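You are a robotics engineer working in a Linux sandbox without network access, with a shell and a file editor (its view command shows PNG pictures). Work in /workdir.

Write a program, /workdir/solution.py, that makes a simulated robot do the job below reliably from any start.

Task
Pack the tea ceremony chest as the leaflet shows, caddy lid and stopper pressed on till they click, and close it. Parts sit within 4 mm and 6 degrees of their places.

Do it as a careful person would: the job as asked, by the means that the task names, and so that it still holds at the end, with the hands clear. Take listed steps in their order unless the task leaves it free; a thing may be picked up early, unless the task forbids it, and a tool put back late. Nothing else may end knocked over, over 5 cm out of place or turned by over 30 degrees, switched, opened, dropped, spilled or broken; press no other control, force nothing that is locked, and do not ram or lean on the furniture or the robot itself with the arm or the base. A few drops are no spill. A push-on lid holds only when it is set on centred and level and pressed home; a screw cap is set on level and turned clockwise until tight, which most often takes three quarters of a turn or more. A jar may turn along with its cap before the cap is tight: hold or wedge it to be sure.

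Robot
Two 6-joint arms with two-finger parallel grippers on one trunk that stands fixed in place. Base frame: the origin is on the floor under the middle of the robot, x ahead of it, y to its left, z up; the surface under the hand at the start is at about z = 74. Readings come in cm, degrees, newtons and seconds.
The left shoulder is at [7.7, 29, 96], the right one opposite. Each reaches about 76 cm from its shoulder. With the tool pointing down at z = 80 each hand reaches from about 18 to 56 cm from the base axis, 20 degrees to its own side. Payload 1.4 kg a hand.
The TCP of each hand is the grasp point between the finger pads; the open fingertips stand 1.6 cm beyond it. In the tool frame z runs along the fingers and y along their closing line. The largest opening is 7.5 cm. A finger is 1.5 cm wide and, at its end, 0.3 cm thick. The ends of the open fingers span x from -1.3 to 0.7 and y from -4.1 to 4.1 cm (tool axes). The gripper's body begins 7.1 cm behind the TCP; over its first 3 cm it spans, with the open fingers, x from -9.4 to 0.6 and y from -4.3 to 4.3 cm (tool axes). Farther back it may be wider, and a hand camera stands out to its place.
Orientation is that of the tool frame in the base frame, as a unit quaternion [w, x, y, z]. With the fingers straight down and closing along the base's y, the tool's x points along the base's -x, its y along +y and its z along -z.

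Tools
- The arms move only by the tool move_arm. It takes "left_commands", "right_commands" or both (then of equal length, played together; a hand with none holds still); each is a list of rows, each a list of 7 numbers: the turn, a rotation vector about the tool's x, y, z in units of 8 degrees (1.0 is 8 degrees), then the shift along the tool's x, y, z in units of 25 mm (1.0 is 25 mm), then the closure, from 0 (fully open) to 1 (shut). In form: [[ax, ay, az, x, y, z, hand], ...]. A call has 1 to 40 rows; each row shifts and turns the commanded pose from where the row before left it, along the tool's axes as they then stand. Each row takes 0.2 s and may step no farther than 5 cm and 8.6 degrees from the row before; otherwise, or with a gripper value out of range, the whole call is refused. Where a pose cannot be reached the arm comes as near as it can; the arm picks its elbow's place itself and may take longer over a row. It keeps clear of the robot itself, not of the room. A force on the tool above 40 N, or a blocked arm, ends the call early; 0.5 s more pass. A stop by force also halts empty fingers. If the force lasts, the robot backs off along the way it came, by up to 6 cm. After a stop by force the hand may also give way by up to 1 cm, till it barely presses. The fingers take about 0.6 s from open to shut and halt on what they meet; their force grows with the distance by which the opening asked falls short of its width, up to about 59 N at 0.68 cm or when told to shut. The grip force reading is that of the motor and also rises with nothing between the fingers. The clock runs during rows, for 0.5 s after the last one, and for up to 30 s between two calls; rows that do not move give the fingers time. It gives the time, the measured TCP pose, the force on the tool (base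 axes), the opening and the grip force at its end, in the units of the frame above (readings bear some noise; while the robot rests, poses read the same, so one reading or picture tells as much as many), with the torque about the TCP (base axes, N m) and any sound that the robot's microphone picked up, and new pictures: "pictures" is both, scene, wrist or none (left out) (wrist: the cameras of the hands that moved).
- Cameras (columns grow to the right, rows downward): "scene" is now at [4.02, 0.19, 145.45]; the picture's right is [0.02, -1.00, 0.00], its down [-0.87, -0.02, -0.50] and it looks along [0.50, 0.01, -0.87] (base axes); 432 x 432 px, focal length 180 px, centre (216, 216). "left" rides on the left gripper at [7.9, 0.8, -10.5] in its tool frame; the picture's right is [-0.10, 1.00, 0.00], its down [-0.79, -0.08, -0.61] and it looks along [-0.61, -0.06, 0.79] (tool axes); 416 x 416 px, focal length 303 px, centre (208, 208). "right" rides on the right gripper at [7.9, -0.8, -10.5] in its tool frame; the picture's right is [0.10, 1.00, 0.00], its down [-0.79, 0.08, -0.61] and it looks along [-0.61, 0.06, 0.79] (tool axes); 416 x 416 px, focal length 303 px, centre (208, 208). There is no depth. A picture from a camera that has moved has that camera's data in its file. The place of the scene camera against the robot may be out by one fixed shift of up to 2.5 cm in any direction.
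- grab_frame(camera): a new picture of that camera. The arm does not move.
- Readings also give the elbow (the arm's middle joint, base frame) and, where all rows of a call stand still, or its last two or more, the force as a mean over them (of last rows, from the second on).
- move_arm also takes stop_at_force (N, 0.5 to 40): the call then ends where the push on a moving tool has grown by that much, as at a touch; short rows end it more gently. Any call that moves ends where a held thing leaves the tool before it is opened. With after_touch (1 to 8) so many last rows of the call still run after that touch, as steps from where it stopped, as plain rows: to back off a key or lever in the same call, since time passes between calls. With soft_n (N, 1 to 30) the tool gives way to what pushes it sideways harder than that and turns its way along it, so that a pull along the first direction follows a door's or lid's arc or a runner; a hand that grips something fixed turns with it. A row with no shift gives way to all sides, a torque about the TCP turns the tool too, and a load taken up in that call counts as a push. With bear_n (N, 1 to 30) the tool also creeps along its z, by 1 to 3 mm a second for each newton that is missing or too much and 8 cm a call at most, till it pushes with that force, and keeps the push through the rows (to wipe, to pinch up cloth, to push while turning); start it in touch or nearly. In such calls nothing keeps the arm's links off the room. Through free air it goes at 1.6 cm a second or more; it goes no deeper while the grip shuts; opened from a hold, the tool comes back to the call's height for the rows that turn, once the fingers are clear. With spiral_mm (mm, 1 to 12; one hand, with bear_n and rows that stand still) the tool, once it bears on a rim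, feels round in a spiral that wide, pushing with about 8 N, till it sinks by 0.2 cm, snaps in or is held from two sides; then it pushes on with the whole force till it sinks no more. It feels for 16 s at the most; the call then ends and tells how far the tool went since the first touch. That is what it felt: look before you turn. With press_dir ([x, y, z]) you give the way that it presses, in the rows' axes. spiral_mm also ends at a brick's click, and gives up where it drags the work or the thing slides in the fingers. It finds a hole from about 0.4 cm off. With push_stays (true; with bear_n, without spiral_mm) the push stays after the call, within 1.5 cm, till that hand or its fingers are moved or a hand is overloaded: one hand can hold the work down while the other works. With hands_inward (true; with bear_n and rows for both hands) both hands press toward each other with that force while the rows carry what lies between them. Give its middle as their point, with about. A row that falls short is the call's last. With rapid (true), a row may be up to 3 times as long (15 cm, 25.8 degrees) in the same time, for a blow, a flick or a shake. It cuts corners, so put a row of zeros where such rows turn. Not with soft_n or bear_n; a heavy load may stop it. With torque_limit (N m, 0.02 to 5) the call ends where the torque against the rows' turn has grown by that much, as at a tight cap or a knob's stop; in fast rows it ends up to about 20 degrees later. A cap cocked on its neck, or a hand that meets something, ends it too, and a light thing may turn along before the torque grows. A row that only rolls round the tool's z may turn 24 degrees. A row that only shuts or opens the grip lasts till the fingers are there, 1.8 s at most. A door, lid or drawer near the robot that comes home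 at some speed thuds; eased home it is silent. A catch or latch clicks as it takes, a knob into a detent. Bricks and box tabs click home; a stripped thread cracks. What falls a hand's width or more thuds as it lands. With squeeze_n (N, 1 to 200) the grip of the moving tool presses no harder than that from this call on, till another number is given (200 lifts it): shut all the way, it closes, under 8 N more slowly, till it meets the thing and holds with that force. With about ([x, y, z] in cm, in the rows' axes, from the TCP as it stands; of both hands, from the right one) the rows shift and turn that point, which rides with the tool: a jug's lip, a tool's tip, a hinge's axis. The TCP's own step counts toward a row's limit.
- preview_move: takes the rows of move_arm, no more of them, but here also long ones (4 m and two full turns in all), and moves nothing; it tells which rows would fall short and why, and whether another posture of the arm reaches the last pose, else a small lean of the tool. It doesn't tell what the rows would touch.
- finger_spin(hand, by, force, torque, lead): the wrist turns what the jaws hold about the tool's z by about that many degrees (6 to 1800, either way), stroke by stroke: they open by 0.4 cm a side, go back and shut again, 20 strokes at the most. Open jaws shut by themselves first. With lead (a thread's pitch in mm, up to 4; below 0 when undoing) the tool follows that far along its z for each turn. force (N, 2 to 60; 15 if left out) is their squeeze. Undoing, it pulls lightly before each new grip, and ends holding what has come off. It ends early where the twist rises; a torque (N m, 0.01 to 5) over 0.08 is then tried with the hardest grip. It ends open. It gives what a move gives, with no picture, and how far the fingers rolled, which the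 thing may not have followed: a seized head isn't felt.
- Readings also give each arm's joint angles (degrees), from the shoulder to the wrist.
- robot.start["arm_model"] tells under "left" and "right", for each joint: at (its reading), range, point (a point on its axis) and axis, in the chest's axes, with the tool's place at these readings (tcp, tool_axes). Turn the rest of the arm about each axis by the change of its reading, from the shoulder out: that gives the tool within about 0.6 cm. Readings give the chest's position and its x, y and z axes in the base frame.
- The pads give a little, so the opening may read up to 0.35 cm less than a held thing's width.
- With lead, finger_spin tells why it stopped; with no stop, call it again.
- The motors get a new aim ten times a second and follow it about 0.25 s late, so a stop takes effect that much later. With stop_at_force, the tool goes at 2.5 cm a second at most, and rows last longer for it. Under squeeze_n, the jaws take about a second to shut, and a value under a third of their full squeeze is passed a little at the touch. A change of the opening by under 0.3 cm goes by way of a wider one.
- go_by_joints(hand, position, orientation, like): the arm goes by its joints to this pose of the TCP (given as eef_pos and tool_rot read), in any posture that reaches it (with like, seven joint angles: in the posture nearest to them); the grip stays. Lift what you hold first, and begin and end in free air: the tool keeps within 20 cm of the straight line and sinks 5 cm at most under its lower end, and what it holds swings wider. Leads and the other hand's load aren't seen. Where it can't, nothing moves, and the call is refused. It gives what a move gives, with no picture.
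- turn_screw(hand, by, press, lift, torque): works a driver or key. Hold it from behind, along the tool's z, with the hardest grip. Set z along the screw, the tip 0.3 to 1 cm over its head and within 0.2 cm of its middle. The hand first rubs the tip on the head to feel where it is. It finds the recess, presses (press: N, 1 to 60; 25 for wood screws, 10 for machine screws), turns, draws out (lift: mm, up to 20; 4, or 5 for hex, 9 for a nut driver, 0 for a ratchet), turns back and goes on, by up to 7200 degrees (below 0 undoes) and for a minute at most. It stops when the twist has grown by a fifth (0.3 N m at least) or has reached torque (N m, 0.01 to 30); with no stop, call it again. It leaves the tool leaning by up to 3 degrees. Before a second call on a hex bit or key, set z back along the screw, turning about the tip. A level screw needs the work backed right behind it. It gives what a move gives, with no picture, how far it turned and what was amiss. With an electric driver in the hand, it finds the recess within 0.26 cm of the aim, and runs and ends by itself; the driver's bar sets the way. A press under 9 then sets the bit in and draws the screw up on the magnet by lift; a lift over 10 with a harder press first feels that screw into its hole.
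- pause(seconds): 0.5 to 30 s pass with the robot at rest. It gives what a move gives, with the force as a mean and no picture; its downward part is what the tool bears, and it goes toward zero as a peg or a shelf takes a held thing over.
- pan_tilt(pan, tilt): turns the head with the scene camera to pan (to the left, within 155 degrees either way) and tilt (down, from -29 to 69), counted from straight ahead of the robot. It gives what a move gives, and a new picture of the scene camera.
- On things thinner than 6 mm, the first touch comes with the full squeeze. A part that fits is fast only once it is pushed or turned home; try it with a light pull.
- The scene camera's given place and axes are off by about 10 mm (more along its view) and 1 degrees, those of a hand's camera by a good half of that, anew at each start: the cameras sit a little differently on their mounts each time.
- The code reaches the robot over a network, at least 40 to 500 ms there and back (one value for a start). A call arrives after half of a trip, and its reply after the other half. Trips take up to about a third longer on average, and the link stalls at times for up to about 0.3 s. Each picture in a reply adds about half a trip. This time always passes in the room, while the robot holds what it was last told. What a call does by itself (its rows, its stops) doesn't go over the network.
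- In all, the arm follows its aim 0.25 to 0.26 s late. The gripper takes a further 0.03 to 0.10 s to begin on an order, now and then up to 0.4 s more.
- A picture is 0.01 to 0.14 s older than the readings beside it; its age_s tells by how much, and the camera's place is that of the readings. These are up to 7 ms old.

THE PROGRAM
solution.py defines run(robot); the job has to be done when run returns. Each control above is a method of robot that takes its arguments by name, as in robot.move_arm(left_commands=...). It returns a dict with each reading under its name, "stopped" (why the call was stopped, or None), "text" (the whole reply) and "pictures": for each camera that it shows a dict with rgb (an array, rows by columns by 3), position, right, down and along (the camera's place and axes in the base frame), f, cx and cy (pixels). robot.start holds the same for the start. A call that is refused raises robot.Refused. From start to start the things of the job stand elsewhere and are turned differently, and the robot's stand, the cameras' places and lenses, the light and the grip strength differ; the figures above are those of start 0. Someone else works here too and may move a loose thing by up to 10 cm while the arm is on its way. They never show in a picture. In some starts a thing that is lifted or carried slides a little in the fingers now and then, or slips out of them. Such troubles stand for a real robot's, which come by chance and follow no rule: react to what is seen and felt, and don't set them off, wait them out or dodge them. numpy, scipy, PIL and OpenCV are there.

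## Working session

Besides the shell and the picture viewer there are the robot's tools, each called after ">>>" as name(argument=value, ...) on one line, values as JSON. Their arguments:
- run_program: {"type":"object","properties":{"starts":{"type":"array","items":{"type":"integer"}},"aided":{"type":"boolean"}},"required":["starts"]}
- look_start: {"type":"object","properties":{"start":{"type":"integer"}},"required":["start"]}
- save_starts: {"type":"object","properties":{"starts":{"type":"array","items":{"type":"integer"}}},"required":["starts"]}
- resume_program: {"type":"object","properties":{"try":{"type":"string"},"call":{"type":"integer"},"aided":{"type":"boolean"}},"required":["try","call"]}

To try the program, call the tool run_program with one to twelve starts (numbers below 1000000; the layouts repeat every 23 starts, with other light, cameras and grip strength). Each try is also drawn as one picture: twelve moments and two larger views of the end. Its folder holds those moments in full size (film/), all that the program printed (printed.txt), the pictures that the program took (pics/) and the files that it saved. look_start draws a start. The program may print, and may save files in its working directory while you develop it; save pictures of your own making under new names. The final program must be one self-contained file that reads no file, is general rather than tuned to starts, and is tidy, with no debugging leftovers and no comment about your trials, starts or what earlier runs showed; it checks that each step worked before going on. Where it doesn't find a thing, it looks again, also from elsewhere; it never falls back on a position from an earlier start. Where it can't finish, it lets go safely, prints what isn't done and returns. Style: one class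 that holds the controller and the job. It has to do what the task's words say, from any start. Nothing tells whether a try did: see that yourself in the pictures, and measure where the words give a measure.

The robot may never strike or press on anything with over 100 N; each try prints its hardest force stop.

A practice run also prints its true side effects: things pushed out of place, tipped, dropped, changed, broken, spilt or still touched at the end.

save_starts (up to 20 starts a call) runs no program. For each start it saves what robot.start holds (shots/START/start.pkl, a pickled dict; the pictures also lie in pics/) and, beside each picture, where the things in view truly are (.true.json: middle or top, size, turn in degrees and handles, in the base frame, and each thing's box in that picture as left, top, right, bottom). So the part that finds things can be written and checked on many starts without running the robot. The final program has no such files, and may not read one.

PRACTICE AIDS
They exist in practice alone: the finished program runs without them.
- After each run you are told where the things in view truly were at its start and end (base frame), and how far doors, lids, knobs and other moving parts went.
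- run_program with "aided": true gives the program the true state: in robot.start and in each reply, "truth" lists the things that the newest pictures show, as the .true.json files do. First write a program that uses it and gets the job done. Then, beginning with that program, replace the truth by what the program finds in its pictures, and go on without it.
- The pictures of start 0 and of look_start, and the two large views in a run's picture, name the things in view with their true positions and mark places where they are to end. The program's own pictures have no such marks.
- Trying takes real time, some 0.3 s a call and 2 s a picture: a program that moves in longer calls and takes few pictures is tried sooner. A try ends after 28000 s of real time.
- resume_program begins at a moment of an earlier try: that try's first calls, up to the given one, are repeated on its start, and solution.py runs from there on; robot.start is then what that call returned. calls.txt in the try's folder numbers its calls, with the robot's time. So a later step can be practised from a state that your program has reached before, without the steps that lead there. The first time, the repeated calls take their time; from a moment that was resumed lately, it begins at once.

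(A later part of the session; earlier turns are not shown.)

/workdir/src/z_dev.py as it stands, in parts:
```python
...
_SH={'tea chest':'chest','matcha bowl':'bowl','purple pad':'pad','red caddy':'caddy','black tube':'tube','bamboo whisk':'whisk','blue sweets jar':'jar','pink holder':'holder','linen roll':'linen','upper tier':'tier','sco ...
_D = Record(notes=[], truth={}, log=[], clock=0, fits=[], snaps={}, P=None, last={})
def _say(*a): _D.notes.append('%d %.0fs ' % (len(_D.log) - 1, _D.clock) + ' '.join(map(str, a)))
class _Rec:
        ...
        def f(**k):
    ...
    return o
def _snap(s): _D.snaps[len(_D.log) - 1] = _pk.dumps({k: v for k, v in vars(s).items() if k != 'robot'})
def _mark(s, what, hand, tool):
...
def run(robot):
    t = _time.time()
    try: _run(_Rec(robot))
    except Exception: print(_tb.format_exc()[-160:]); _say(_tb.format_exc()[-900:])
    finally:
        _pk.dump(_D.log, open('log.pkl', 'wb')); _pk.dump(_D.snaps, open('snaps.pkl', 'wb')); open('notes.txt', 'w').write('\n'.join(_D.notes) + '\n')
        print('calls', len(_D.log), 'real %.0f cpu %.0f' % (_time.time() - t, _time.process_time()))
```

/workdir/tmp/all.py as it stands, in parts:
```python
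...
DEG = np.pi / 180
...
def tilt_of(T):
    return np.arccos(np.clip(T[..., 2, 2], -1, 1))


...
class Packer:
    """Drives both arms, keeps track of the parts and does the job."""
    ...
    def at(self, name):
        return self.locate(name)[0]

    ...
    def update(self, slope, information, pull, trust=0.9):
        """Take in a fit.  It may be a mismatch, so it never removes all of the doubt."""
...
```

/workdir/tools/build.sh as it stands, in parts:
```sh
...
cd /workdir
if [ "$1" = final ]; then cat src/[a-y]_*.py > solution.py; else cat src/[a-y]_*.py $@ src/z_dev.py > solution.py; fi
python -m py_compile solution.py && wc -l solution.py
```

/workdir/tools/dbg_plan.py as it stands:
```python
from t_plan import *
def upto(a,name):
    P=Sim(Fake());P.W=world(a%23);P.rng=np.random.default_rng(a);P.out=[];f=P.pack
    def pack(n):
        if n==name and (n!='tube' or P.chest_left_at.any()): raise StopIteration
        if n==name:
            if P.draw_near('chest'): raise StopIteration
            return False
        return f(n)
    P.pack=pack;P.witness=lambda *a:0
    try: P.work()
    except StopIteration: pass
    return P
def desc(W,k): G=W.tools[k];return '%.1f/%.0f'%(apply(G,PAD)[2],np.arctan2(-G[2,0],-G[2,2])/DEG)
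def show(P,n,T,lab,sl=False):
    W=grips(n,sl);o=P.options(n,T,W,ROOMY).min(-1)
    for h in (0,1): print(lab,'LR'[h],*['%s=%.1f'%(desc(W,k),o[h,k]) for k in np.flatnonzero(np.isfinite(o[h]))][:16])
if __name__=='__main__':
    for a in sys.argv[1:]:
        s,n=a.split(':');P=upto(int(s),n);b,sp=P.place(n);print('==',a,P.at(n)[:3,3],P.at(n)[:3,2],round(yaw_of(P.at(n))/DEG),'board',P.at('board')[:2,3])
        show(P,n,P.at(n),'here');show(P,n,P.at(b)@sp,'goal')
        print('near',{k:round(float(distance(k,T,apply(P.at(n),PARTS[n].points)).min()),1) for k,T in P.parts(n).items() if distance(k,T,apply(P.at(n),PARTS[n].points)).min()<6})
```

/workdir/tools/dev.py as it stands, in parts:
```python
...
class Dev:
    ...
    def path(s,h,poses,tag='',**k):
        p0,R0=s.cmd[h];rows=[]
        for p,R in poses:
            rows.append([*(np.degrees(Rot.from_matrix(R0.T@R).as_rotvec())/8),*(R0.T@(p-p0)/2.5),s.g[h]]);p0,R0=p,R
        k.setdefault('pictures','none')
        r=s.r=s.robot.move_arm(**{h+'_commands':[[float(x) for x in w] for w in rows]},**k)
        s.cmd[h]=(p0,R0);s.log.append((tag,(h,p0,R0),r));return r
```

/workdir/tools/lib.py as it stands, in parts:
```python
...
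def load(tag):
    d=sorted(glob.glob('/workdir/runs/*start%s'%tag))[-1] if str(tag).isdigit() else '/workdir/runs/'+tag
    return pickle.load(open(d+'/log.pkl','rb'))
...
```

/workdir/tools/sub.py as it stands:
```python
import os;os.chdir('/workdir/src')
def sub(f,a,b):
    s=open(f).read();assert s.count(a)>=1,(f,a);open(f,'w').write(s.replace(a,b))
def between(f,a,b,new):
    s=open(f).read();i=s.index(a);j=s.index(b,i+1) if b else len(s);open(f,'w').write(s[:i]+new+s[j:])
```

```bash
cd /workdir; cat src/d_plans.py
```

```text
# ---------------------------------------------------------------------------------- grips

# The middle of the rounded end of a finger, and its very tip, in tool axes.
PAD = np.array([0.05, 0.0, 0.85])
TIP = np.array([0.25, 0.0, 1.58])

# Where the pads may take each part: distance from its middle, height, width there, and a price.
# A box that is taken by its wall is only slid along.
SPOTS = {
    "chest": [(7.25, 7.0, 0.5, 0)],
    "tier": [(0, 1.7, 0.6, 0), (7.2, 2.1, 0.6, 0)],
    "lid": [(0, 2.33, 1.5, 0)],
    "fan": [(0, 1.12, 1.8, 0), (0, 1.5, 1.8, 2)],
    "case": [(0, 1.12, 1.8, 0), (0, 1.5, 1.8, 2)],
    "bowl": [(4.55, 4.7, 0.45, 0)],
    "pad": [(0, 1.05, 4.2, 0)],
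    "caddy": [(0, 2.3, 4.6, 0), (0, 1.8, 4.5, 0.6)],
    "cap": [(0, 1.07, 4.6, 0)],
    "stopper": [(0, 1.75, 1.78, 0), (0, 1.05, 1.78, 0.6)],
    "jar": [(0, 4.75, 2.0, 0.2), (0, 2.0, 3.76, 0), (0, 1.1, 3.76, 0.3)],
    "tube": [(0, 4.4, 3.96, 0.4), (0, 3.7, 3.96, 0), (0, 2.5, 3.96, 0), (0, 1.1, 3.96, 0.4)],
    "holder": [(0, 3.3, 2.6, 0.2), (0, 2.4, 2.6, 0), (0, 1.1, 2.6, 0.4)],
    "whisk": [(0, 5.75, 1.8, 0), (0, 4.4, 1.8, 0), (0, 1.1, 3.0, 1.0)],
    "linen": [(0, 4.8, 1.72, 0), (0, 3.0, 1.72, 0)],
}

# How much wider than a part the fingers must be able to open.
SLACK = 0.7

# The room that a hand should have to spare, and the least that will do where there is no other way.
ROOMY, TIGHT = 0.05, -0.25


@lru_cache(None)
def symmetries(name):
    """The turns that leave a part as it was."""
    count = 36 if PARTS[name].round else 2 if name in ("tier", "lid") else 1
    turns = [yawed(2 * np.pi * k / count) for k in range(count)]
    return np.array(turns + [turned_over(name, T, (np.pi, 0, 0)) for T in turns if name in REVERSIBLE])


@lru_cache(None)
def grips(name, sliding):
    """All ways to hold a part, to carry it or to slide it: tool poses in the part's frame, with their widths and prices."""
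    shape, ways = PARTS[name], []
    pitches = list(range(-60, 150 if shape.round else 50, 5))
    if shape.round and name not in ("bowl", *REVERSIBLE):
        pitches += [*range(-180, -60, 10), *range(150, 180, 10)]
    for out, height, width, price in (spot for spot in SPOTS[name] if (spot[0] > 7) == sliding):
        balls, spot = hand_balls(width + SLACK), (0, out, height) if shape.round else (-out, 0, height)
        for roll in (0, 90, -90) if name in MARKS else (0,):
            for heading in (0, 180) if name == "bowl" else (0,) if shape.round else (-90, 90):
                for pitch in pitches:
                    short = yawed(heading * DEG)[:3, 0] * (-0.95 if name == "bowl" else 0.35) * np.sin(pitch * DEG) ** 3
                    tool = (turned_over(name, np.eye(4), (0, roll * DEG, 0))
                            @ aim(spot - short, heading * DEG, pitch * DEG) @ pose(-PAD))
                    if (distance(name, np.eye(4), apply(tool, balls[:, :3])) > balls[:, 3] + 0.05).all():
                        ways.append((tool, width, price + np.interp(pitch, (-20, 0, 15, 25, 85), (2, 0.8, 0, 0, 1))))
    tools, widths, prices = map(np.array, zip(*ways))
    return Record(tools=tools, widths=widths, prices=prices)


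def body_gaps(tools, balls):
    """How far balls that ride on the tool are from the robot's stand and from the posts under its shoulders."""
    x, y, z = np.moveaxis(apply(tools, balls[:, :3]), -1, 0)
    post = np.sqrt((x - 6) ** 2 + (abs(y) - 30) ** 2 + (z - 96.5).clip(0) ** 2) - 8.5
    return np.minimum(np.max([x - 18, abs(y) - 45, z - 86.5], 0), post) - balls[:, 3]


def gaps(tools, balls, parts):
    """How far balls that ride on the tool are from the table, from some parts and from the robot's body."""
    return np.minimum(clearance(apply(tools, balls[:, :3]), parts) - balls[:, 3], body_gaps(tools, balls) - 0.6)


def kept_off(hand, q):
    """Joint angles like q, but with the hand moved out till it is clear of the robot's body."""
    tools = np.array([pose((far, 0, far / 3)) for far in np.arange(0, 18, 0.5)]) @ forward(hand, q)[0]
    steps = (body_gaps(tools, OPEN_HAND).min(1) > 0.6).argmax()
    return q + (joints_for(hand, tools[steps]) - joints_for(hand, tools[0]) if steps else 0)


def way_out(tool):
    """The steepest way up along which the fingers pass what lies between them."""
    return unit(UP - tool[2, 1] * tool[:3, 1])


def rise_for(name, T, parts):
    """How far a part must go straight up from a pose to be clear of all that is close round it."""
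    points = apply(T, PARTS[name].points)
    tops = [apply(where, PARTS[other].points)[:, 2].max() for other, where in parts.items()
            if distance(other, where, points).min() < 2.5]
    return max([4.5] + [top + 1.5 - points[:, 2].min() for top in tops])


def depth_under(name, T, parts):
    """How far a part can go straight down from a pose till it meets something."""
    depths = np.arange(0, 50, 0.25)
    points = apply(T, PARTS[name].points) - depths[:, None, None] * UP
    return depths[(clearance(points, parts).min(1) < 0.05).argmax()]


def free_map(parts, reserved):
    """For each cell of the map, its signed distance from all parts and from some kept areas."""
    free = np.ones(MAP_SHAPE, np.uint8)
    areas = [apply(T, body.edges[:, :3]) for name, T in parts.items() for body in PARTS[name].solids[name == "board":]]
    for area in areas + reserved:
        cv2.fillConvexPoly(free, cv2.convexHull(map_pixels(area).round().astype(np.int32)), 0)
    return MAP_CELL * (cv2.distanceTransform(free, cv2.DIST_L2, 5) - cv2.distanceTransform(1 - free, cv2.DIST_L2, 5))


def map_pixels(points):
    return ((points[..., :2] - MAP_CORNER) / MAP_CELL)[..., ::-1]


def free_spots(name, turn, parts, reserved, near, count):
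    """Points, well apart, on bare level ground where a part that is turned like this has room."""
    board, shape = parts["board"], PARTS[name]
    spots = apply(board, np.mgrid[-15:14:2, -55:56:1, 0:1].reshape(3, -1).T)
    outline = np.vstack([size * (shape.points[::2] - shape.middle) for size in (0.3, 0.65, 1)]) @ turn[:3, :3].T
    points = spots[:, None] + outline
    off_board = (abs(apply(inverse(board), points)[..., :2]) - PARTS["board"].high[:2]).max(-1)
    apart = sample(free_map(parts, reserved), map_pixels(points)).min(1)
    room = np.minimum(apart, 1 + np.maximum(off_board.min(1), -off_board.max(1)))
    spots[:, 2] = ground(board, spots)
    worth, chosen = np.minimum(room, 4.5) + 0.2 * np.minimum(apart, 12) - 0.06 * norm(spots[:, :2] - near), []
    for spot in spots[[k for k in np.argsort(-worth) if room[k] > 1.5]]:
        if len(chosen) < count and all(norm(spot - other) > 8 for other in chosen):
            chosen.append(spot)
    return chosen


def stages(name, T, parts, reserved):
    """Ways to set a part down for a new grip, the plain ones first: where it is let go and where it comes to rest."""
    shape, yaws = PARTS[name], [yawed(yaw_of(parts["board"]) + 45 * DEG * k) for k in range(8)]
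    turns = [(turn, turn) for turn in yaws[:1 if shape.round else 4 if name in RIMS else 8]]
    if tilt_of(T) > 60 * DEG:
        lying = T if tilt_of(T) < 120 * DEG else pose(turn=(0, np.pi / 2, 0))
        turns += [(turn @ lying, turn @ lying) for turn in yaws] if shape.round else [
            (turn @ pose(turn=(0, (rest + lean) * DEG, 0)), turn @ pose(turn=(0, rest * DEG, 0)))
            for turn in yaws[::2] for rest, lean in ((0, 32), (0, -32), (90, 32))]
        turns += [(turn @ pose(turn=(0, 8 * DEG, 0)), turn) for turn in yaws[::2] if name == "stopper"]

    def standing(turn, spot):
        middle = about_middle(name, spot, turn)
        return shifted(middle, UP * (spot[2] - apply(middle, shape.points)[:, 2].min() + 0.05))

    own = np.copysign(28, T[1, 3])
    return [(standing(let_go, spot + 0.8 * UP * tilt_of(inverse(rest) @ let_go)), standing(rest, spot))
            for let_go, rest in turns for side, count in ((own, 4), (-own, 1))
            for spot in free_spots(name, rest, parts, reserved, (40, side), count + 4 * (shape.round and rest[2, 2] > 0.9))]


def misfit(name, T, goal):
    """How far a part's middle is from where another pose has it, and by what angle it is off."""
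    middle = PARTS[name].middle
    if PARTS[name].round:
        angle = tilt_of(inverse(goal) @ T)
        angle = min(angle, np.pi - angle) if name in REVERSIBLE else angle
    else:
        angle = min(norm(twist_of(inverse(goal @ turn) @ T)[3:]) for turn in symmetries(name))
    return norm(apply(T, middle) - apply(goal, middle)), angle


def raised(hand, q, height):
    """Joint angles like q, but lifted at the shoulder till the tool is about that high."""
    for _ in range(25):
        if forward(hand, q)[0][2, 3] < height:
            q = np.clip(q + np.array([0, -2, 0, 2, 0, 0]) * DEG, JOINT_LOW + 2 * DEG, JOINT_HIGH - 2 * DEG)
    return q


def rounded(hand, corners):
    """A joint path through some corners, which it cuts a little."""
    path = np.vstack([np.linspace(a, b, 12) for a, b in zip(corners, corners[1:])])
    for _ in range(8):
        path[1:-1] = (path[:-2] + path[1:-1] + path[2:]) / 3
    path[1:-1] = [kept_off(hand, q) for q in path[1:-1]]
    return path


# The leaflet's steps: what each part goes into, where, and how far it slides in at the end.
PLACES = {
    "tube": ("chest", (3.3, -6.6, 0.62), 0.6),
    "bowl": ("chest", (0, 5.2, 0.62), 0.6),
    "holder": ("chest", (-4.0, -1.8, 0.62), 0.6),
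    "jar": ("chest", (-3.3, -7.0, 0.62), 0.6),
    "stopper": ("jar", (0, 0, 4.32), 0.68),
    "pad": ("bowl", (0, 0, 1.6), 0),
    "whisk": ("tube", (0, 0, 0.4), 4.6),
    "caddy": ("bowl", (0, 0, 2.48), 0),
    "linen": ("holder", (0, 0, 0.4), 3.6),
    "cap": ("caddy", (0, 0, 2.7), 0.5),
    "tier": ("chest", (0, 0, 8.0), 0.6),
    "fan": ("tier", (-3.6, 0, 0.62), 0.5),
    "case": ("tier", (3.6, 0, 0.62), 0.5),
    "lid": ("tier", (0, 0, 2.6), 0.6),
}
CLICKING = ("stopper", "cap")

# Offsets at which a part is tried on its seat.
DITHER = np.array([[0, 0, 0]] * 2 + [size * yawed(2.4 * k)[:3, 0] for k, size in enumerate(np.linspace(0.1, 0.2, 8))])

# Where the hands reach the open boxes well: within some distance of a point.
WORK_SPOTS = {"chest": ((39.0, -2.0), 0.0), "tier": ((6.0, 30.0), 45.0)}
```

```bash
cd /workdir/src; PYTHONPATH=../tools python - <<'E'
from sub import *
sub('z_dev.py',"_D = Record(notes=[], truth={}, log=[], clock=0, fits=[], snaps={}, P=None, last={})","""import os as _os, resource as _res
class _Disk:
    def __init__(s, f): s.name, s.f, s.n = f, None, 0
    def __len__(s): return s.n
    def append(s, x):
        s.f = s.f or open(s.name + '.part', 'wb'); _pk.dump(x, s.f); s.n += 1
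    def finish(s, kind):
        s.f.close(); f = open(s.name + '.part', 'rb'); _pk.dump(kind(_pk.load(f) for _ in range(s.n)), open(s.name, 'wb')); _os.remove(s.name + '.part')
_D = Record(notes=[], truth={}, log=_Disk('log.pkl'), clock=0, fits=[], snaps=_Disk('snaps.pkl'), P=None, last={})""")
sub('z_dev.py',"_D.snaps[len(_D.log) - 1] = _pk.dumps({k: v for k, v in vars(s).items() if k != 'robot'})","_D.snaps.append((len(_D.log) - 1, _pk.dumps({k: v for k, v in vars(s).items() if k != 'robot'})))")
between('z_dev.py',"        _pk.dump(_D.log, open('log.pkl'",None,"""        open('notes.txt', 'w').write('\\n'.join(_D.notes) + '\\n')
        print('real %.0f cpu %.0f MB %.0f' % (_time.time() - t, _time.process_time(), _res.getrusage(0).ru_maxrss / 1e3))
        _D.log.finish(list); _D.snaps.finish(dict)
""")
E
tail -8 z_dev.py; cd ../tools; cat t_snap.py; cat n.sh; grep -l "y1[78]. *$\|y-1[78]. *$" ../runs/03*/notes.txt; grep "pick tier" ../runs/03*/notes.txt | cut -c9-140
```

```text
def run(robot):
    t = _time.time()
    try: _run(_Rec(robot))
    except Exception: print(_tb.format_exc()[-160:]); _say(_tb.format_exc()[-900:])
    finally:
        open('notes.txt', 'w').write('\n'.join(_D.notes) + '\n')
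        print('real %.0f cpu %.0f MB %.0f' % (_time.time() - t, _time.process_time(), _res.getrusage(0).ru_maxrss / 1e3))
        _D.log.finish(list); _D.snaps.finish(dict)
from dbg_plan import *
from snapview import restore
for a in sys.argv[1:]:
    tag,i,n=a.split(':');Q=restore(tag,int(i));P=Sim(Fake());vars(P).update({k:v for k,v in vars(Q).items() if k not in ('troubles',)});P.out=[];P.rng=np.random.default_rng(0);P.missing=set();t=time.time();lib.print=lambda *x:P.out.append('!'+' '.join(map(str,x))[14:50])
    try:
        for h in SIDE:
            if P.held(h): P.out.append(str(P.set_down(h,*P.place(n))));P.held(h) and P.set_aside(h)
        P.persist(n,P.pack,5)
    except RuntimeError as e: P.out.append(str(e))
    print(a,*P.out,'%.0fs'%(time.time()-t))
#!/bin/sh
# n.sh run [first last]: short notes
awk -v a=${2:-0} -v b=${3:-99999} '$1+0>=a && $1+0<=b' /workdir/runs/$1/notes.txt | grep -v -e " cand " -e clear_away -e "see chest" | sed -E 's/ [0-9]+s +/ /; s/\[ +/[/g; s/ +\]/]/g; s/ +/ /g; s/([ [-])0\.([0-9])/\1.\2/g'
../runs/030_start17/notes.txt
../runs/031_start38/notes.txt
../runs/031_start49/notes.txt
../runs/031_start59/notes.txt
../runs/032_start62/notes.txt
../runs/032_start68/notes.txt
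030_start17/notes.txt:585 990s  pick tier left h2.1 p15 last at [57.09 32.19 75.  ] t0 TRUE [58.0, 32.2, 76.6] 0
030_start17/notes.txt:598 1013s  pick tier left h1.7 p15 last at [54.27 31.47 75.07] t1 TRUE [55.1, 31.4, 76.6] 0
030_start30/notes.txt:551 922s  pick tier left h1.7 p20 last at [53.08 26.68 75.03] t0 TRUE [53.0, 27.2, 76.6] 0
030_start31/notes.txt:608 967s  pick tier left h1.7 p25 last at [56.65 30.11 75.08] t0 TRUE [56.9, 30.2, 76.6] 0
030_start35/notes.txt:526 1019s  pick tier left h2.1 p25 last at [57.81 11.48 75.02] t0 TRUE [58.3, 11.3, 76.6] 0
030_start35/notes.txt:542 1053s  pick tier left h1.7 p40 last at [56.75 20.38 75.11] t0 TRUE [57.3, 20.1, 76.6] 0
030_start37/notes.txt:640 1092s  pick tier left h2.1 p15 last at [57.57 17.54 75.03] t0 TRUE [58.0, 17.2, 76.6] 0
030_start37/notes.txt:652 1112s  pick tier left h1.7 p30 last at [54.69 21.24 75.07] t0 TRUE [55.2, 20.9, 76.6] 0
030_start43/notes.txt:568 884s  pick tier left h1.7 p25 last at [56.97 22.86 75.03] t0 TRUE [57.4, 22.6, 76.6] 0
030_start45/notes.txt:578 923s  pick tier left h2.1 p15 last at [57.54 32.09 75.  ] t0 TRUE [58.0, 32.2, 76.6] 0
030_start45/notes.txt:593 947s  pick tier left h1.7 p15 last at [54.63 31.24 75.1 ] t0 TRUE [55.2, 31.3, 76.6] 0
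030_start48/notes.txt:479 822s  pick tier left h1.7 p20 last at [52.63 27.27 75.02] t0 TRUE [53.0, 27.2, 76.6] 0
030_start55/notes.txt:410 686s  pick tier left h1.7 p15 last at [46.36 29.14 75.05] t0 TRUE [46.3, 29.7, 76.6] 0
030_start56/notes.txt:602 879s  pick tier left h1.7 p15 last at [51.76 37.55 75.02] t0 TRUE [52.8, 37.5, 76.6] 0
031_start38/notes.txt:751 1161s  pick tier left h1.7 p15 last at [56.87 32.49 74.99] t0 TRUE [58.0, 32.2, 76.6] 0
031_start44/notes.txt:585 1002s  pick tier left h2.1 p20 last at [57.48 21.61 74.99] t0 TRUE [58.0, 22.2, 76.6] 0
031_start44/notes.txt:598 1023s  pick tier left h1.7 p25 last at [55.68 25.3  75.09] t0 TRUE [56.2, 25.8, 76.6] 0
031_start46/notes.txt:583 1081s  pick tier left h1.7 p20 last at [54.   26.56 75.03] t0 TRUE [53.0, 27.2, 76.6] 0
031_start47/notes.txt:529 1010s  pick tier left h1.7 p20 last at [52.92 27.27 75.01] t0 TRUE [53.0, 27.2, 76.6] 0
031_start49/notes.txt:464 836s  pick tier left h1.7 p20 last at [53.08 26.71 75.  ] t0 TRUE [53.0, 27.2, 76.6] 0
031_start50/notes.txt:475 697s  pick tier left h1.7 p15 last at [50.66 30.33 75.01] t0 TRUE [51.8, 29.8, 76.6] 0
031_start51/notes.txt:571 797s  pick tier left h2.1 p15 last at [56.46 34.53 75.02] t0 TRUE [56.6, 34.7, 76.6] 0
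031_start51/notes.txt:583 812s  pick tier left h1.7 p15 last at [53.82 34.42 75.05] t0 TRUE [54.0, 34.6, 76.6] 0
031_start52/notes.txt:478 694s  pick tier left h1.7 p25 last at [57.68 22.21 75.  ] t0 TRUE [58.0, 22.2, 76.6] 0
031_start53/notes.txt:512 717s  pick tier left h1.7 p20 last at [53.26 26.65 75.02] t0 TRUE [53.0, 27.2, 76.6] 0
031_start53/notes.txt:553 767s  pick tier left h1.7 p25 last at [39.67 -1.42 83.04] t0 TRUE [39.6, -1.0, 84.6] 0
031_start57/notes.txt:541 884s  pick tier left h1.7 p20 last at [52.83 27.23 75.01] t0 TRUE [53.0, 27.2, 76.6] 0
031_start59/notes.txt:541 744s  pick tier left h1.7 p20 last at [52.64 26.67 75.01] t0 TRUE [53.0, 27.2, 76.6] 0
032_start54/notes.txt:542 881s  pick tier left h1.7 p25 last at [56.71 30.12 75.07] t0 TRUE [56.9, 30.2, 76.6] 0
032_start58/notes.txt:643 1016s  pick tier left h2.1 p25 last at [57.74 11.55 75.02] t0 TRUE [58.3, 11.3, 76.6] 0
032_start58/notes.txt:657 1039s  pick tier left h1.7 p40 last at [56.51 20.13 75.13] t0 TRUE [57.1, 19.8, 76.6] 0
032_start60/notes.txt:650 1109s  pick tier left h2.1 p20 last at [57.43 17.57 75.01] t0 TRUE [58.0, 17.2, 76.6] 0
032_start60/notes.txt:662 1130s  pick tier left h1.7 p25 last at [55.47 21.22 75.07] t0 TRUE [56.1, 20.8, 76.6] 0
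032_start62/notes.txt:540 999s  pick tier left h2.1 p15 last at [57.61 22.27 75.01] t0 TRUE [58.0, 22.2, 76.6] 0
032_start62/notes.txt:553 1028s  pick tier left h1.7 p15 last at [54.7  25.94 75.03] t0 TRUE [55.1, 25.8, 76.6] 0
032_start63/notes.txt:544 875s  pick tier left h2.1 p15 last at [57.68 31.96 75.01] t0 TRUE [58.0, 32.2, 76.6] 0
032_start63/notes.txt:560 902s  pick tier left h1.7 p15 last at [54.56 31.46 75.05] t0 TRUE [54.9, 31.7, 76.6] 0
032_start64/notes.txt:409 730s  pick tier left h1.7 p25 last at [51.61 22.61 75.01] t0 TRUE [53.0, 22.2, 76.6] 0
032_start65/notes.txt:472 744s  pick tier left h1.7 p15 last at [51.89 26.89 74.98] t0 TRUE [53.0, 27.2, 76.6] 0
032_start66/notes.txt:721 1258s  pick tier left h1.7 p25 last at [56.92 22.88 75.01] t0 TRUE [57.4, 22.6, 76.6] 0
032_start67/notes.txt:540 848s  pick tier left h2.1 p15 last at [57.12 21.75 75.01] t0 TRUE [58.0, 22.2, 76.6] 0
032_start67/notes.txt:555 870s  pick tier left h1.7 p25 last at [55.15 25.38 75.1 ] t0 TRUE [56.1, 25.8, 76.6] 0
032_start67/notes.txt:596 932s  pick tier left h1.7 p25 last at [39.46 -2.51 83.03] t0 TRUE [40.6, -2.2, 84.6] 0
032_start67/notes.txt:636 987s  pick tier left h1.7 p25 last at [39.5  -2.47 83.01] t0 TRUE [40.7, -2.2, 84.6] 0
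032_start68/notes.txt:630 836s  pick tier left h2.1 p15 last at [57.55 32.1  75.01] t0 TRUE [58.0, 32.2, 76.6] 0
032_start68/notes.txt:643 859s  pick tier left h1.7 p15 last at [54.74 31.24 74.99] t0 TRUE [55.2, 31.3, 76.6] 0
```

```bash
cd /workdir/tools; awk '$1+0>=555 && $1+0<=680' ../runs/032_start67/notes.txt | grep -v -e settle -e cand | sed -E 's/ [0-9]+s +/ /; s/\[ +/[/g; s/ +\]/]/g; s/ +/ /g; s/([ [-])0\.([0-9])/\1.\2/g' | cut -c1-170 | head -80
```

```text
555 see tier True l80/549 
555 pick tier left h1.7 p25 last at [55.15 25.38 75.1] t0 TRUE [56.1, 25.8, 76.6] 0
558 see tier True l76/620 
560 see tier True l73/565 
566 picked tier True w .55
568 see tier True l71/502 
568 park right 15
575 see chest True r82/320 - 
575 see tier True r75/622 l74/500 bel [-.24 .6 3.33] t2.3 y0.3 TRUE [-.3 .6 2.8] t2 y0
578 see chest True r84/264 - 
578 see tier True r69/750 l72/499 bel [.06 .08 1.4] t0.3 y0.3 TRUE [0. .1 1.3] t0 y0
588 see chest True r79/234 l95/111 
588 see tier True r65/756 l74/499 bel [.01 -.03 .85] t0.2 y0.0 TRUE [0. 0. .9] t0 y-1
589 @dipped tool [-.04 .01 .49] F [-1.2, .9, .8] bel [-.04 .01 .49] t0.3 y0.0 TRUE [-.1 0. .4] t0 y-1
590 @lowered tool [.04 -.05 .23] F [1.0, .8, 1.8] bel [.04 -.04 .23] t0.2 y-.1 TRUE [-.1 -.1 .2] t0 y-1
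591 @home tool [.04 -.05 .21] F [1.4, -1.0, 1.6] bel [.04 -.05 .21] t0.1 y0.0 TRUE [-.1 -.1 .2] t0 y0
596 see chest True l97/32 r49/210 l73/101 r60/189 l74/108 r55/117 
596 see tier True l79/621 r71/786 bel [-.02 -.04 .34] t0.9 y0.2 TRUE [-.1 0. 0.] t0 y0
596 SITS tier False bel [-.02 -.04 .34] t0.9 y0.2 TRUE [-.1 0. 0.] t0 y0
596 pick tier left h1.7 p25 last at [39.46 -2.51 83.03] t0 TRUE [40.6, -2.2, 84.6] 0
599 see tier True l79/619 bel [-.01 -.01 .31] t0.9 y0.2 TRUE [-.1 0. 0.] t0 y0
601 see tier True l71/567 bel [-.01 -0. .32] t0.9 y0.2 TRUE [-.1 0. 0.] t0 y0
607 picked tier True w .55
609 see tier True l72/493 bel [-.24 .12 4.29] t1.2 y0.3 TRUE [-.2 .1 3.7] t1 y0
615 see chest True r82/323 - 
615 see tier True r77/604 l74/494 bel [-.36 .01 3.96] t0.8 y-.1 TRUE [-.3 0. 3.6] t1 y-1
618 see chest True r85/240 l93/59 
618 see tier True r81/719 l74/495 bel [-.21 -.02 1.19] t0.5 y-.0 TRUE [-.2 0. .9] t1 y-1
628 see chest True r88/231 l95/112 
628 see tier True r75/757 l72/494 bel [-.04 -.05 .86] t0.9 y-.2 TRUE [0. 0. .6] t0 y-1
629 @dipped tool [-.06 -.04 .45] F [-4.0, 2.9, .0] bel [-.05 -.04 .45] t0.7 y-.1 TRUE [0. 0. .3] t0 y-1
630 @lowered tool [-.02 .02 .24] F [-5.1, 2.8, .3] bel [-.02 .02 .24] t0.2 y0.0 TRUE [0. 0. 0.] t1 y-1
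631 @home tool [-.02 .02 .24] F [-2.0, 1.5, 1.3] bel [-.02 .02 .24] t0.2 y0.0 TRUE [0. 0. 0.] t1 y-1
636 see chest True l89/113 r46/232 l97/73 r62/237 l98/70 r48/230 
636 see tier True l80/618 r77/780 bel [-.07 .02 .39] t1.3 y0.0 TRUE [0. 0. 0.] t0 y-1
636 SITS tier False bel [-.07 .02 .39] t1.3 y0.0 TRUE [0. 0. 0.] t0 y-1
636 pick tier left h1.7 p25 last at [39.5 -2.47 83.01] t0 TRUE [40.7, -2.2, 84.6] 0
639 see tier True l79/618 bel [-.05 .03 .36] t1.3 y-.0 TRUE [0. 0. 0.] t0 y-1
641 see tier True l71/568 bel [-.04 .03 .36] t1.3 y-.0 TRUE [0. 0. 0.] t0 y-1
643 picked tier True w .55
645 see tier True l72/484 bel [-.32 .18 4.17] t0.9 y0.1 TRUE [-.2 .2 3.6] t1 y-1
651 see chest True r71/330 - 
651 see tier True r77/591 l73/486 bel [-.28 .02 4.08] t0.4 y-.2 TRUE [-.1 0. 3.6] t1 y-1
654 see chest True r85/242 l94/58 
654 see tier True r82/715 l73/485 bel [-.19 -0. 1.18] t0.4 y0.1 TRUE [-.1 0. .6] t2 y-1
660 see chest True r84/240 l89/111 
660 see tier True r82/711 l73/486 bel [.13 -.05 .89] t0.5 y-.0 TRUE [.2 -.1 .4] t2 y-1
663 see chest True r84/240 l96/110 
663 see tier True r82/708 l72/486 bel [.13 -.04 .88] t0.5 y-.1 TRUE [.1 -.1 .4] t2 y-1
666 see chest True r85/242 l95/110 
666 see tier True r81/708 l72/487 bel [.11 -.03 .86] t0.6 y-.1 TRUE [.1 0. .4] t2 y-1
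667 @dipped tool [.01 .04 .64] F [-3.6, 3.1, .6] bel [-.02 .05 .64] t0.9 y-.1 TRUE [0. .1 .2] t2 y-1
668 @lowered tool [.05 .05 .34] F [4.2, -2.3, .8] bel [.04 .06 .34] t0.2 y-.1 TRUE [0. 0. 0.] t1 y-1
669 @lowered tool [.04 .03 .09] F [1.8, -1.1, 5.9] bel [.04 .03 .09] t0.2 y-.1 TRUE [0. 0. 0.] t0 y-1
674 see chest True l85/74 r43/262 l73/73 r88/196 
674 see tier True l78/634 r79/774 bel [.13 -.02 .07] t0.4 y0.1 TRUE [.1 0. 0.] t0 y0
674 SITS tier True bel [.13 -.02 .07] t0.4 y0.1 TRUE [.1 0. 0.] t0 y0
674 == fan pack
674 pick fan left h1.1 p0 stage at [38.91 20.34 75.] t0 TRUE [39.8, 20.6, 75.8] 0
677 see fan True l87/139 
679 see fan True l83/153 
```

```bash
cd /workdir/tools; cat > t_chestz.py <<'E'
from lib import *
for d in sorted(sum((glob.glob('/workdir/runs/%s_*'%r) for r in sys.argv[1:]),[])):
    if not os.path.exists(d+'/snaps.pkl'): continue
    S=pickle.load(open(d+'/snaps.pkl','rb'));o=[]
    ks=sorted(S)
    for i in ks[::len(ks)//12]:
        P=Packer.__new__(Packer);vars(P).update(pickle.loads(S[i]));T=P.at('chest');o.append('%3.0f/%.1f'%(10*(T[2,3]-75),tilt_of(T)/DEG))
    print(d[-7:],*o)
E
python t_chestz.py 032
```

```text
start54   1/0.2   1/0.3   1/0.4   0/0.2   0/0.1   0/0.1   0/0.2   0/0.1   0/0.1   0/0.2   0/0.1  -0/0.0  -0/0.0
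start58   0/0.0   1/0.4   1/0.2   0/0.1   0/0.2   0/0.3   0/0.1   0/0.1   0/0.1   1/0.1   1/0.1  -0/0.1  -0/0.1
start60   0/0.2   0/0.3   1/0.2   0/0.2   0/0.1   0/0.1   0/0.1   1/0.1   0/0.1   0/0.0   0/0.1  -1/0.4  -1/0.4
start62   1/0.2  -0/0.4   1/0.1   0/0.0   0/0.1   0/0.1   0/0.0   0/0.1   0/0.1  -0/0.1  -1/0.1  -1/0.1  -0/0.1
start63   0/0.1   1/0.2   0/0.1   0/0.1   0/0.2  -0/0.1  -0/0.1   0/0.1   0/0.0  -0/0.1   0/0.1  -0/0.1   0/0.1
start64   0/0.0   1/0.2   1/0.1   1/0.1   0/0.1   0/0.1   0/0.1   0/0.0   0/0.1   0/0.2   0/0.0   0/0.0   0/0.1   0/0.1
start65   0/0.0   1/0.4   1/0.2   0/0.1   0/0.1   0/0.1   0/0.1   0/0.1  -0/0.3   0/0.2  -0/0.2  -0/0.2  -0/0.2
start66   0/0.1   1/0.1   1/0.1   1/0.1   1/0.1   0/0.1   0/0.1   0/0.1   1/0.0   0/0.1   0/0.1   0/0.2   1/0.1
start67   0/0.2   1/0.5   1/0.0   0/0.1   0/0.0   0/0.1   0/0.1   0/0.2   0/0.1  -4/1.3  -1/0.4  -1/0.3
start68   0/0.1   0/0.2   0/0.1   0/0.1  -0/0.1   0/0.1   0/0.1   0/0.0   0/0.0   0/0.1  -0/0.1  -1/0.2  -0/0.2
```

```bash
cd /workdir/tools; python - <<'E'
from lib import *
d='/workdir/runs/032_start67'
S=pickle.load(open(d+'/snaps.pkl','rb'))
for i in sorted(S):
    if 480<i<600:
        P=Packer.__new__(Packer);vars(P).update(pickle.loads(S[i]));T=P.at('chest');s=P.nodes['chest'].slot;print(i,T[:3,3],'%.1f'%(tilt_of(T)/DEG),np.sqrt(P.covariance.diagonal()[s])*[1,1,1,57,57,57])
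E
awk '$1+0>=480 && $1+0<=580' ../runs/032_start67/notes.txt | grep -e "see chest" -e == | cut -c1-150
```

```text
481 [39.48 -2.5  75.02] 0.1 [0.03 0.03 0.03 0.07 0.08 0.07]
489 [39.47 -2.51 75.03] 0.2 [0.04 0.05 0.04 0.11 0.13 0.1 ]
492 [39.48 -2.52 75.02] 0.2 [0.04 0.05 0.04 0.11 0.13 0.1 ]
494 [39.48 -2.51 75.02] 0.2 [0.04 0.05 0.04 0.11 0.13 0.1 ]
501 [39.48 -2.51 75.02] 0.2 [0.04 0.05 0.04 0.11 0.13 0.1 ]
508 [39.48 -2.5  75.02] 0.1 [0.03 0.04 0.03 0.09 0.1  0.09]
511 [39.49 -2.5  75.02] 0.1 [0.03 0.04 0.03 0.08 0.09 0.08]
516 [39.49 -2.49 75.02] 0.1 [0.03 0.04 0.03 0.08 0.08 0.07]
525 [39.49 -2.49 75.02] 0.1 [0.02 0.04 0.03 0.07 0.07 0.07]
528 [39.5  -2.48 75.02] 0.1 [0.02 0.04 0.03 0.07 0.07 0.06]
540 [39.5  -2.48 75.02] 0.1 [0.03 0.05 0.03 0.11 0.13 0.1 ]
543 [39.5  -2.48 75.02] 0.1 [0.03 0.05 0.03 0.11 0.13 0.1 ]
545 [39.5  -2.47 75.02] 0.1 [0.03 0.05 0.03 0.11 0.13 0.1 ]
555 [39.5  -2.47 75.02] 0.1 [0.03 0.05 0.03 0.11 0.13 0.1 ]
558 [39.5  -2.47 75.02] 0.1 [0.03 0.05 0.03 0.11 0.13 0.1 ]
560 [39.5  -2.47 75.02] 0.1 [0.03 0.05 0.03 0.11 0.13 0.1 ]
568 [39.5  -2.47 75.02] 0.1 [0.03 0.05 0.03 0.11 0.13 0.1 ]
575 [39.51 -2.48 75.02] 0.1 [0.03 0.04 0.03 0.1  0.11 0.1 ]
578 [39.51 -2.49 75.03] 0.1 [0.03 0.04 0.03 0.09 0.1  0.09]
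588 [39.5  -2.49 75.03] 0.0 [0.02 0.04 0.02 0.08 0.09 0.08]
596 [39.35 -2.56 74.7 ] 0.8 [0.07 0.09 0.06 0.24 0.39 0.19]
599 [39.35 -2.56 74.71] 0.8 [0.07 0.09 0.06 0.24 0.39 0.19]
481 762s     see chest True l78/371 r76/390 
489 774s     see chest True l79/392 r77/446 
489 774s == cap pack
508 814s     see chest True l90/287 r84/353 
511 816s     see chest True l92/264 r76/379 
516 821s     see chest True l92/260 r75/345 
525 832s     see chest True l92/260 r72/360 
528 834s     see chest True l92/260 r74/354 
540 848s     see chest True l91/283 r83/415 
540 848s == tier pack
575 909s     see chest True r82/320 - 
578 912s     see chest True r84/264 - 
```

```bash
cd /workdir; grep -h "SITS lid True" runs/03*/notes.txt | awk '{print $NF}' | sort | uniq -c; grep -h "SITS tier True" runs/03*/notes.txt | awk '{print $NF}' | sort | uniq -c; grep -c "SITS.*False" runs/032*/notes.txt; grep "SITS.*False\|ERR" runs/032*/notes.txt | cut -c10-170; cat src/d_paths.py
```

```text
      3 y-1
     26 y0
      1 y1
      1 y180
      3 y-1
     23 y0
      1 y179
      4 y180
runs/032_start54/notes.txt:1
runs/032_start58/notes.txt:2
runs/032_start60/notes.txt:3
runs/032_start62/notes.txt:2
runs/032_start63/notes.txt:1
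runs/032_start64/notes.txt:0
runs/032_start65/notes.txt:0
runs/032_start66/notes.txt:4
runs/032_start67/notes.txt:3
runs/032_start68/notes.txt:4
start54/notes.txt:499 829s  SITS cap False bel [-0.15 -0.15  0.15] t0.2 TRUE [0. 0. 0.] t0
start58/notes.txt:250 421s    ERR set_down the stopper slipped out of the fingers
start58/notes.txt:332 540s  SITS pad False bel [ 0.07  0.18 -0.03] t0.7 TRUE [-0.   0.1  0. ] t0
start58/notes.txt:383 611s    ERR pick the whisk is blocked from this side
start58/notes.txt:605 936s  SITS cap False bel [0.18 0.2  0.11] t0.6 TRUE [0. 0. 0.] t0
start60/notes.txt:245 457s    ERR pick the stopper is not where it was
start60/notes.txt:364 677s  SITS pad False bel [-0.03  0.2   0.01] t0.4 TRUE [-0.   0.1  0. ] t0
start60/notes.txt:481 825s  SITS caddy False bel [ 0.02  0.15 -0.  ] t0.3 TRUE [-0.    0.1   0.02] t0
start60/notes.txt:591 1014s  SITS cap False bel [0.24 0.21 0.17] t0.6 TRUE [0. 0. 0.] t0
start62/notes.txt:421 764s    ERR pick the linen is not where it was
start62/notes.txt:506 908s  SITS cap False bel [0.18 0.07 0.12] t0.9 TRUE [0. 0. 0.] t0
start62/notes.txt:679 1250s  SITS case False bel [ 0.07 -0.18  0.36] t2.4 y0.2 TRUE [ 0.1  -0.2  -0.02] t2 y-1
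start63/notes.txt:367 611s  SITS pad False bel [ 0.11  0.16 -0.06] t0.5 TRUE [0.1 0.2 0. ] t0
start65/notes.txt:325 539s    ERR pick the caddy is not where it was
start66/notes.txt:357 644s  SITS pad False bel [0.05 0.24 0.03] t1.0 TRUE [0.  0.2 0. ] t0
start66/notes.txt:404 700s  SITS pad False bel [-0.07  0.33  0.02] t0.8 TRUE [-0.09  0.4   0.  ] t0
start66/notes.txt:525 858s  SITS caddy False bel [0.09 0.12 0.02] t0.6 TRUE [0.1  0.1  0.02] t0
start66/notes.txt:565 918s    ERR pick the linen is not where it was
start66/notes.txt:635 1108s    ERR pick the cap is not where it was
start66/notes.txt:685 1209s  SITS cap False bel [0.15 0.18 0.09] t2.9 TRUE [0. 0. 0.] t0
start67/notes.txt:108 233s    ERR pick the bowl is not where it was
start67/notes.txt:348 573s  SITS pad False bel [ 0.05 -0.32 -0.08] t0.4 TRUE [-0.1 -0.3  0. ] t0
start67/notes.txt:596 932s  SITS tier False bel [-0.02 -0.04  0.34] t0.9 y0.2 TRUE [-0.1  0.   0. ] t0 y0
start67/notes.txt:636 987s  SITS tier False bel [-0.07  0.02  0.39] t1.3 y0.0 TRUE [0. 0. 0.] t0 y-1
start68/notes.txt:304 441s  SITS pad False bel [-0.16 -0.03 -0.03] t0.2 TRUE [-0.1  0.   0. ] t0
start68/notes.txt:392 549s    ERR pick the caddy is not where it was
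start68/notes.txt:445 620s  SITS caddy False bel [0.21 0.32 0.05] t0.6 TRUE [0.31 0.39 0.02] t0
start68/notes.txt:479 654s  SITS caddy False bel [-0.18 -0.18  0.  ] t0.6 TRUE [-0.1  -0.1   0.02] t0
start68/notes.txt:592 788s  SITS cap False bel [0.14 0.59 0.05] t3.5 TRUE [0. 0. 0.] t0
# ---------------------------------------------------------------------------------- paths

WIDE = 7.5
OPEN_HAND = hand_balls(WIDE)
SQUEEZE = 30.0
ARM_GAP = 2.8

# Friction holds a joint within a band round its command: half the band's width with no load, how
# little is known of its two edges, and how unevenly a moving joint comes to rest at an edge.
BAND = np.array([0.23, 0.18, 0.08, 0.4, 0.42, 0.38]) * DEG
BAND_DOUBT = (np.multiply.outer(np.square([0.08, 0.3, 0.3, 0.35, 0.2, 0.15]), [[1, 1], [1, 1]])
              + np.multiply.outer(np.square([0.06, 0.2, 0.12, 0.12, 0.1, 0.1]), [[1, -1], [-1, 1]])) * DEG ** 2
LANDING = np.array([0.05, 0.12, 0.1, 0.13, 0.13, 0.15]) * DEG

# N m for each radian that a joint is held off its command.
STIFFNESS = np.array([80.0, 80, 80, 10, 10, 10])

# Hand poses for looking over the table: bearing (inward), radius, height, heading, pitch.
LOOKOUTS = [(30, 38, 97, 0, 5), (45, 26, 96, 0, 0), (0, 23, 96, 0, 0), (-42, 25, 96, 0, 0),
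            (-28, 45, 96, 0, 12), (-4, 46, 96, 0, 13), (20, 47, 96, 0, 15), (36, 49, 96, 0, 19),
            (12, 44, 95, 75, 12), (-25, 44, 95, 85, 10), (-25, 30, 95, 90, 10), (20, 36, 95, -85, 15)]


def from_polar(hand, bearing, radius, height, heading, pitch, roll=0.0):
    """A tool pose given round the shoulder; the heading counts from the bearing."""
    x, y, _ = shoulder(hand)
    return aim((x + radius * np.cos(bearing), y + radius * np.sin(bearing), height), bearing + heading, pitch, roll)


def to_polar(hand, T):
    x, y, _ = T[:3, 3] - shoulder(hand)
    bearing = np.arctan2(y, x)
    return np.array([bearing, np.hypot(x, y), T[2, 3], wrap(yaw_of(T) - bearing),
                     np.arctan2(-T[2, 0], -T[2, 2]), np.arcsin(T[2, 1])])


def lookout(hand, index, outward=0):
    bearing, radius, height, heading, pitch = LOOKOUTS[index % len(LOOKOUTS)]
    inward = -SIDE[hand] * DEG
    return from_polar(hand, (bearing - outward) * inward, radius, height, heading * inward, pitch * DEG)


def parked(hand, outward=15):
    return from_polar(hand, SIDE[hand] * outward * DEG, 27, 96, 0, 10 * DEG)


def read_state(reply, before):
    """Motor angles, the side of its play that each joint is on, the openings, and which hand bears on something."""
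    state = Record(q={}, play={}, strains={}, opening={hand: reply[hand + "_grip_width"] for hand in SIDE},
                   bearing={hand: reply[hand + "_wrist_force"][2] > 2.8 for hand in SIDE})
    for hand in SIDE:
        q = np.delete(reply[hand + "_joint angles"], 2) * DEG
        tool, _, twists = forward(hand, q)
        lever = (adjoint(pose(-tool[:3, 3])) @ twists)[:3]
        finer = np.linalg.solve(lever @ lever.T + 60 * np.eye(3), reply[hand + "_eef_pos"] - tool[:3, 3])
        state.q[hand] = q + lever.T @ finer
        state.play[hand] = np.zeros(6) if before is None else np.clip(
            before.play[hand] + (state.q[hand] - before.q[hand]) / (0.2 * DEG), -1, 1)
        state.strains[hand] = strains(hand, state.q[hand], state.play[hand])
    return state


def paced(hand, path, speed=1.0):
    """A joint path cut into rows: gentle at both ends, and up to speed times a full row between."""
    path = np.asarray(path)
    tools = [forward(hand, q)[0] for q in path]
    steps = np.array([twist_of(inverse(a) @ b) for a, b in zip(tools, tools[1:])])
    turns = np.maximum(norm(steps[:, 3:]), 0.8 * abs(np.diff(path, axis=0)).max(1))
    gone = np.r_[0, np.cumsum(np.maximum(norm(steps[:, :3]) / 4.5, turns / (7.8 * DEG)) + 1e-6)]
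    fine = np.linspace(0, gone[-1], 200)
    rate = np.minimum(speed, np.sqrt(0.003 + np.minimum(0.6 * fine, 0.3 * (gone[-1] - fine))))
    clock = np.cumsum(gone[-1] / len(fine) / rate)
    marks = np.interp(np.linspace(0, clock[-1], int(clock[-1]) + 2)[1:], clock, fine)
    return list(np.array([np.interp(marks, gone, joint) for joint in path.T]).T)


def rows_between(hand, path, opening):
    """Rows for move_arm that lead the commanded pose along a joint path."""
    tools, rows = [forward(hand, q)[0] for q in path], []
    for here, goal in zip(tools, tools[1:]):
        whole = twist_of(inverse(here) @ goal)
        for left in range(int(max(norm(whole[:3]) / 4.95, norm(whole[3:]) / (8.5 * DEG))) + 1, 0, -1):
            step = twist_of(inverse(here) @ goal) / left
            rows.append(np.r_[step[3:] / (8 * DEG), step[:3] / 2.5, np.clip(1 - opening / WIDE, 0, 1)].tolist())
            here = here @ nudge(step)
    return rows


def cheapest_step(effect, error, doubt):
    """The joint steps that mend most of an error, given that each joint that moves lands a little off.

    The columns of effect tell what each joint does; doubt holds its scatter going down and going up.
    """
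    best, least = np.zeros(6), error @ error
    for choice in range(1, 64):
        moving = (choice >> np.arange(6)) % 2
        columns = effect * moving
        step = np.linalg.solve(columns.T @ columns + 100 * np.eye(6), columns.T @ error)
        cost = ((columns @ step - error) ** 2).sum() + ((columns * np.where(step < 0, *doubt)) ** 2).sum()
        if cost < least:
            best, least = step, cost
    return best
```

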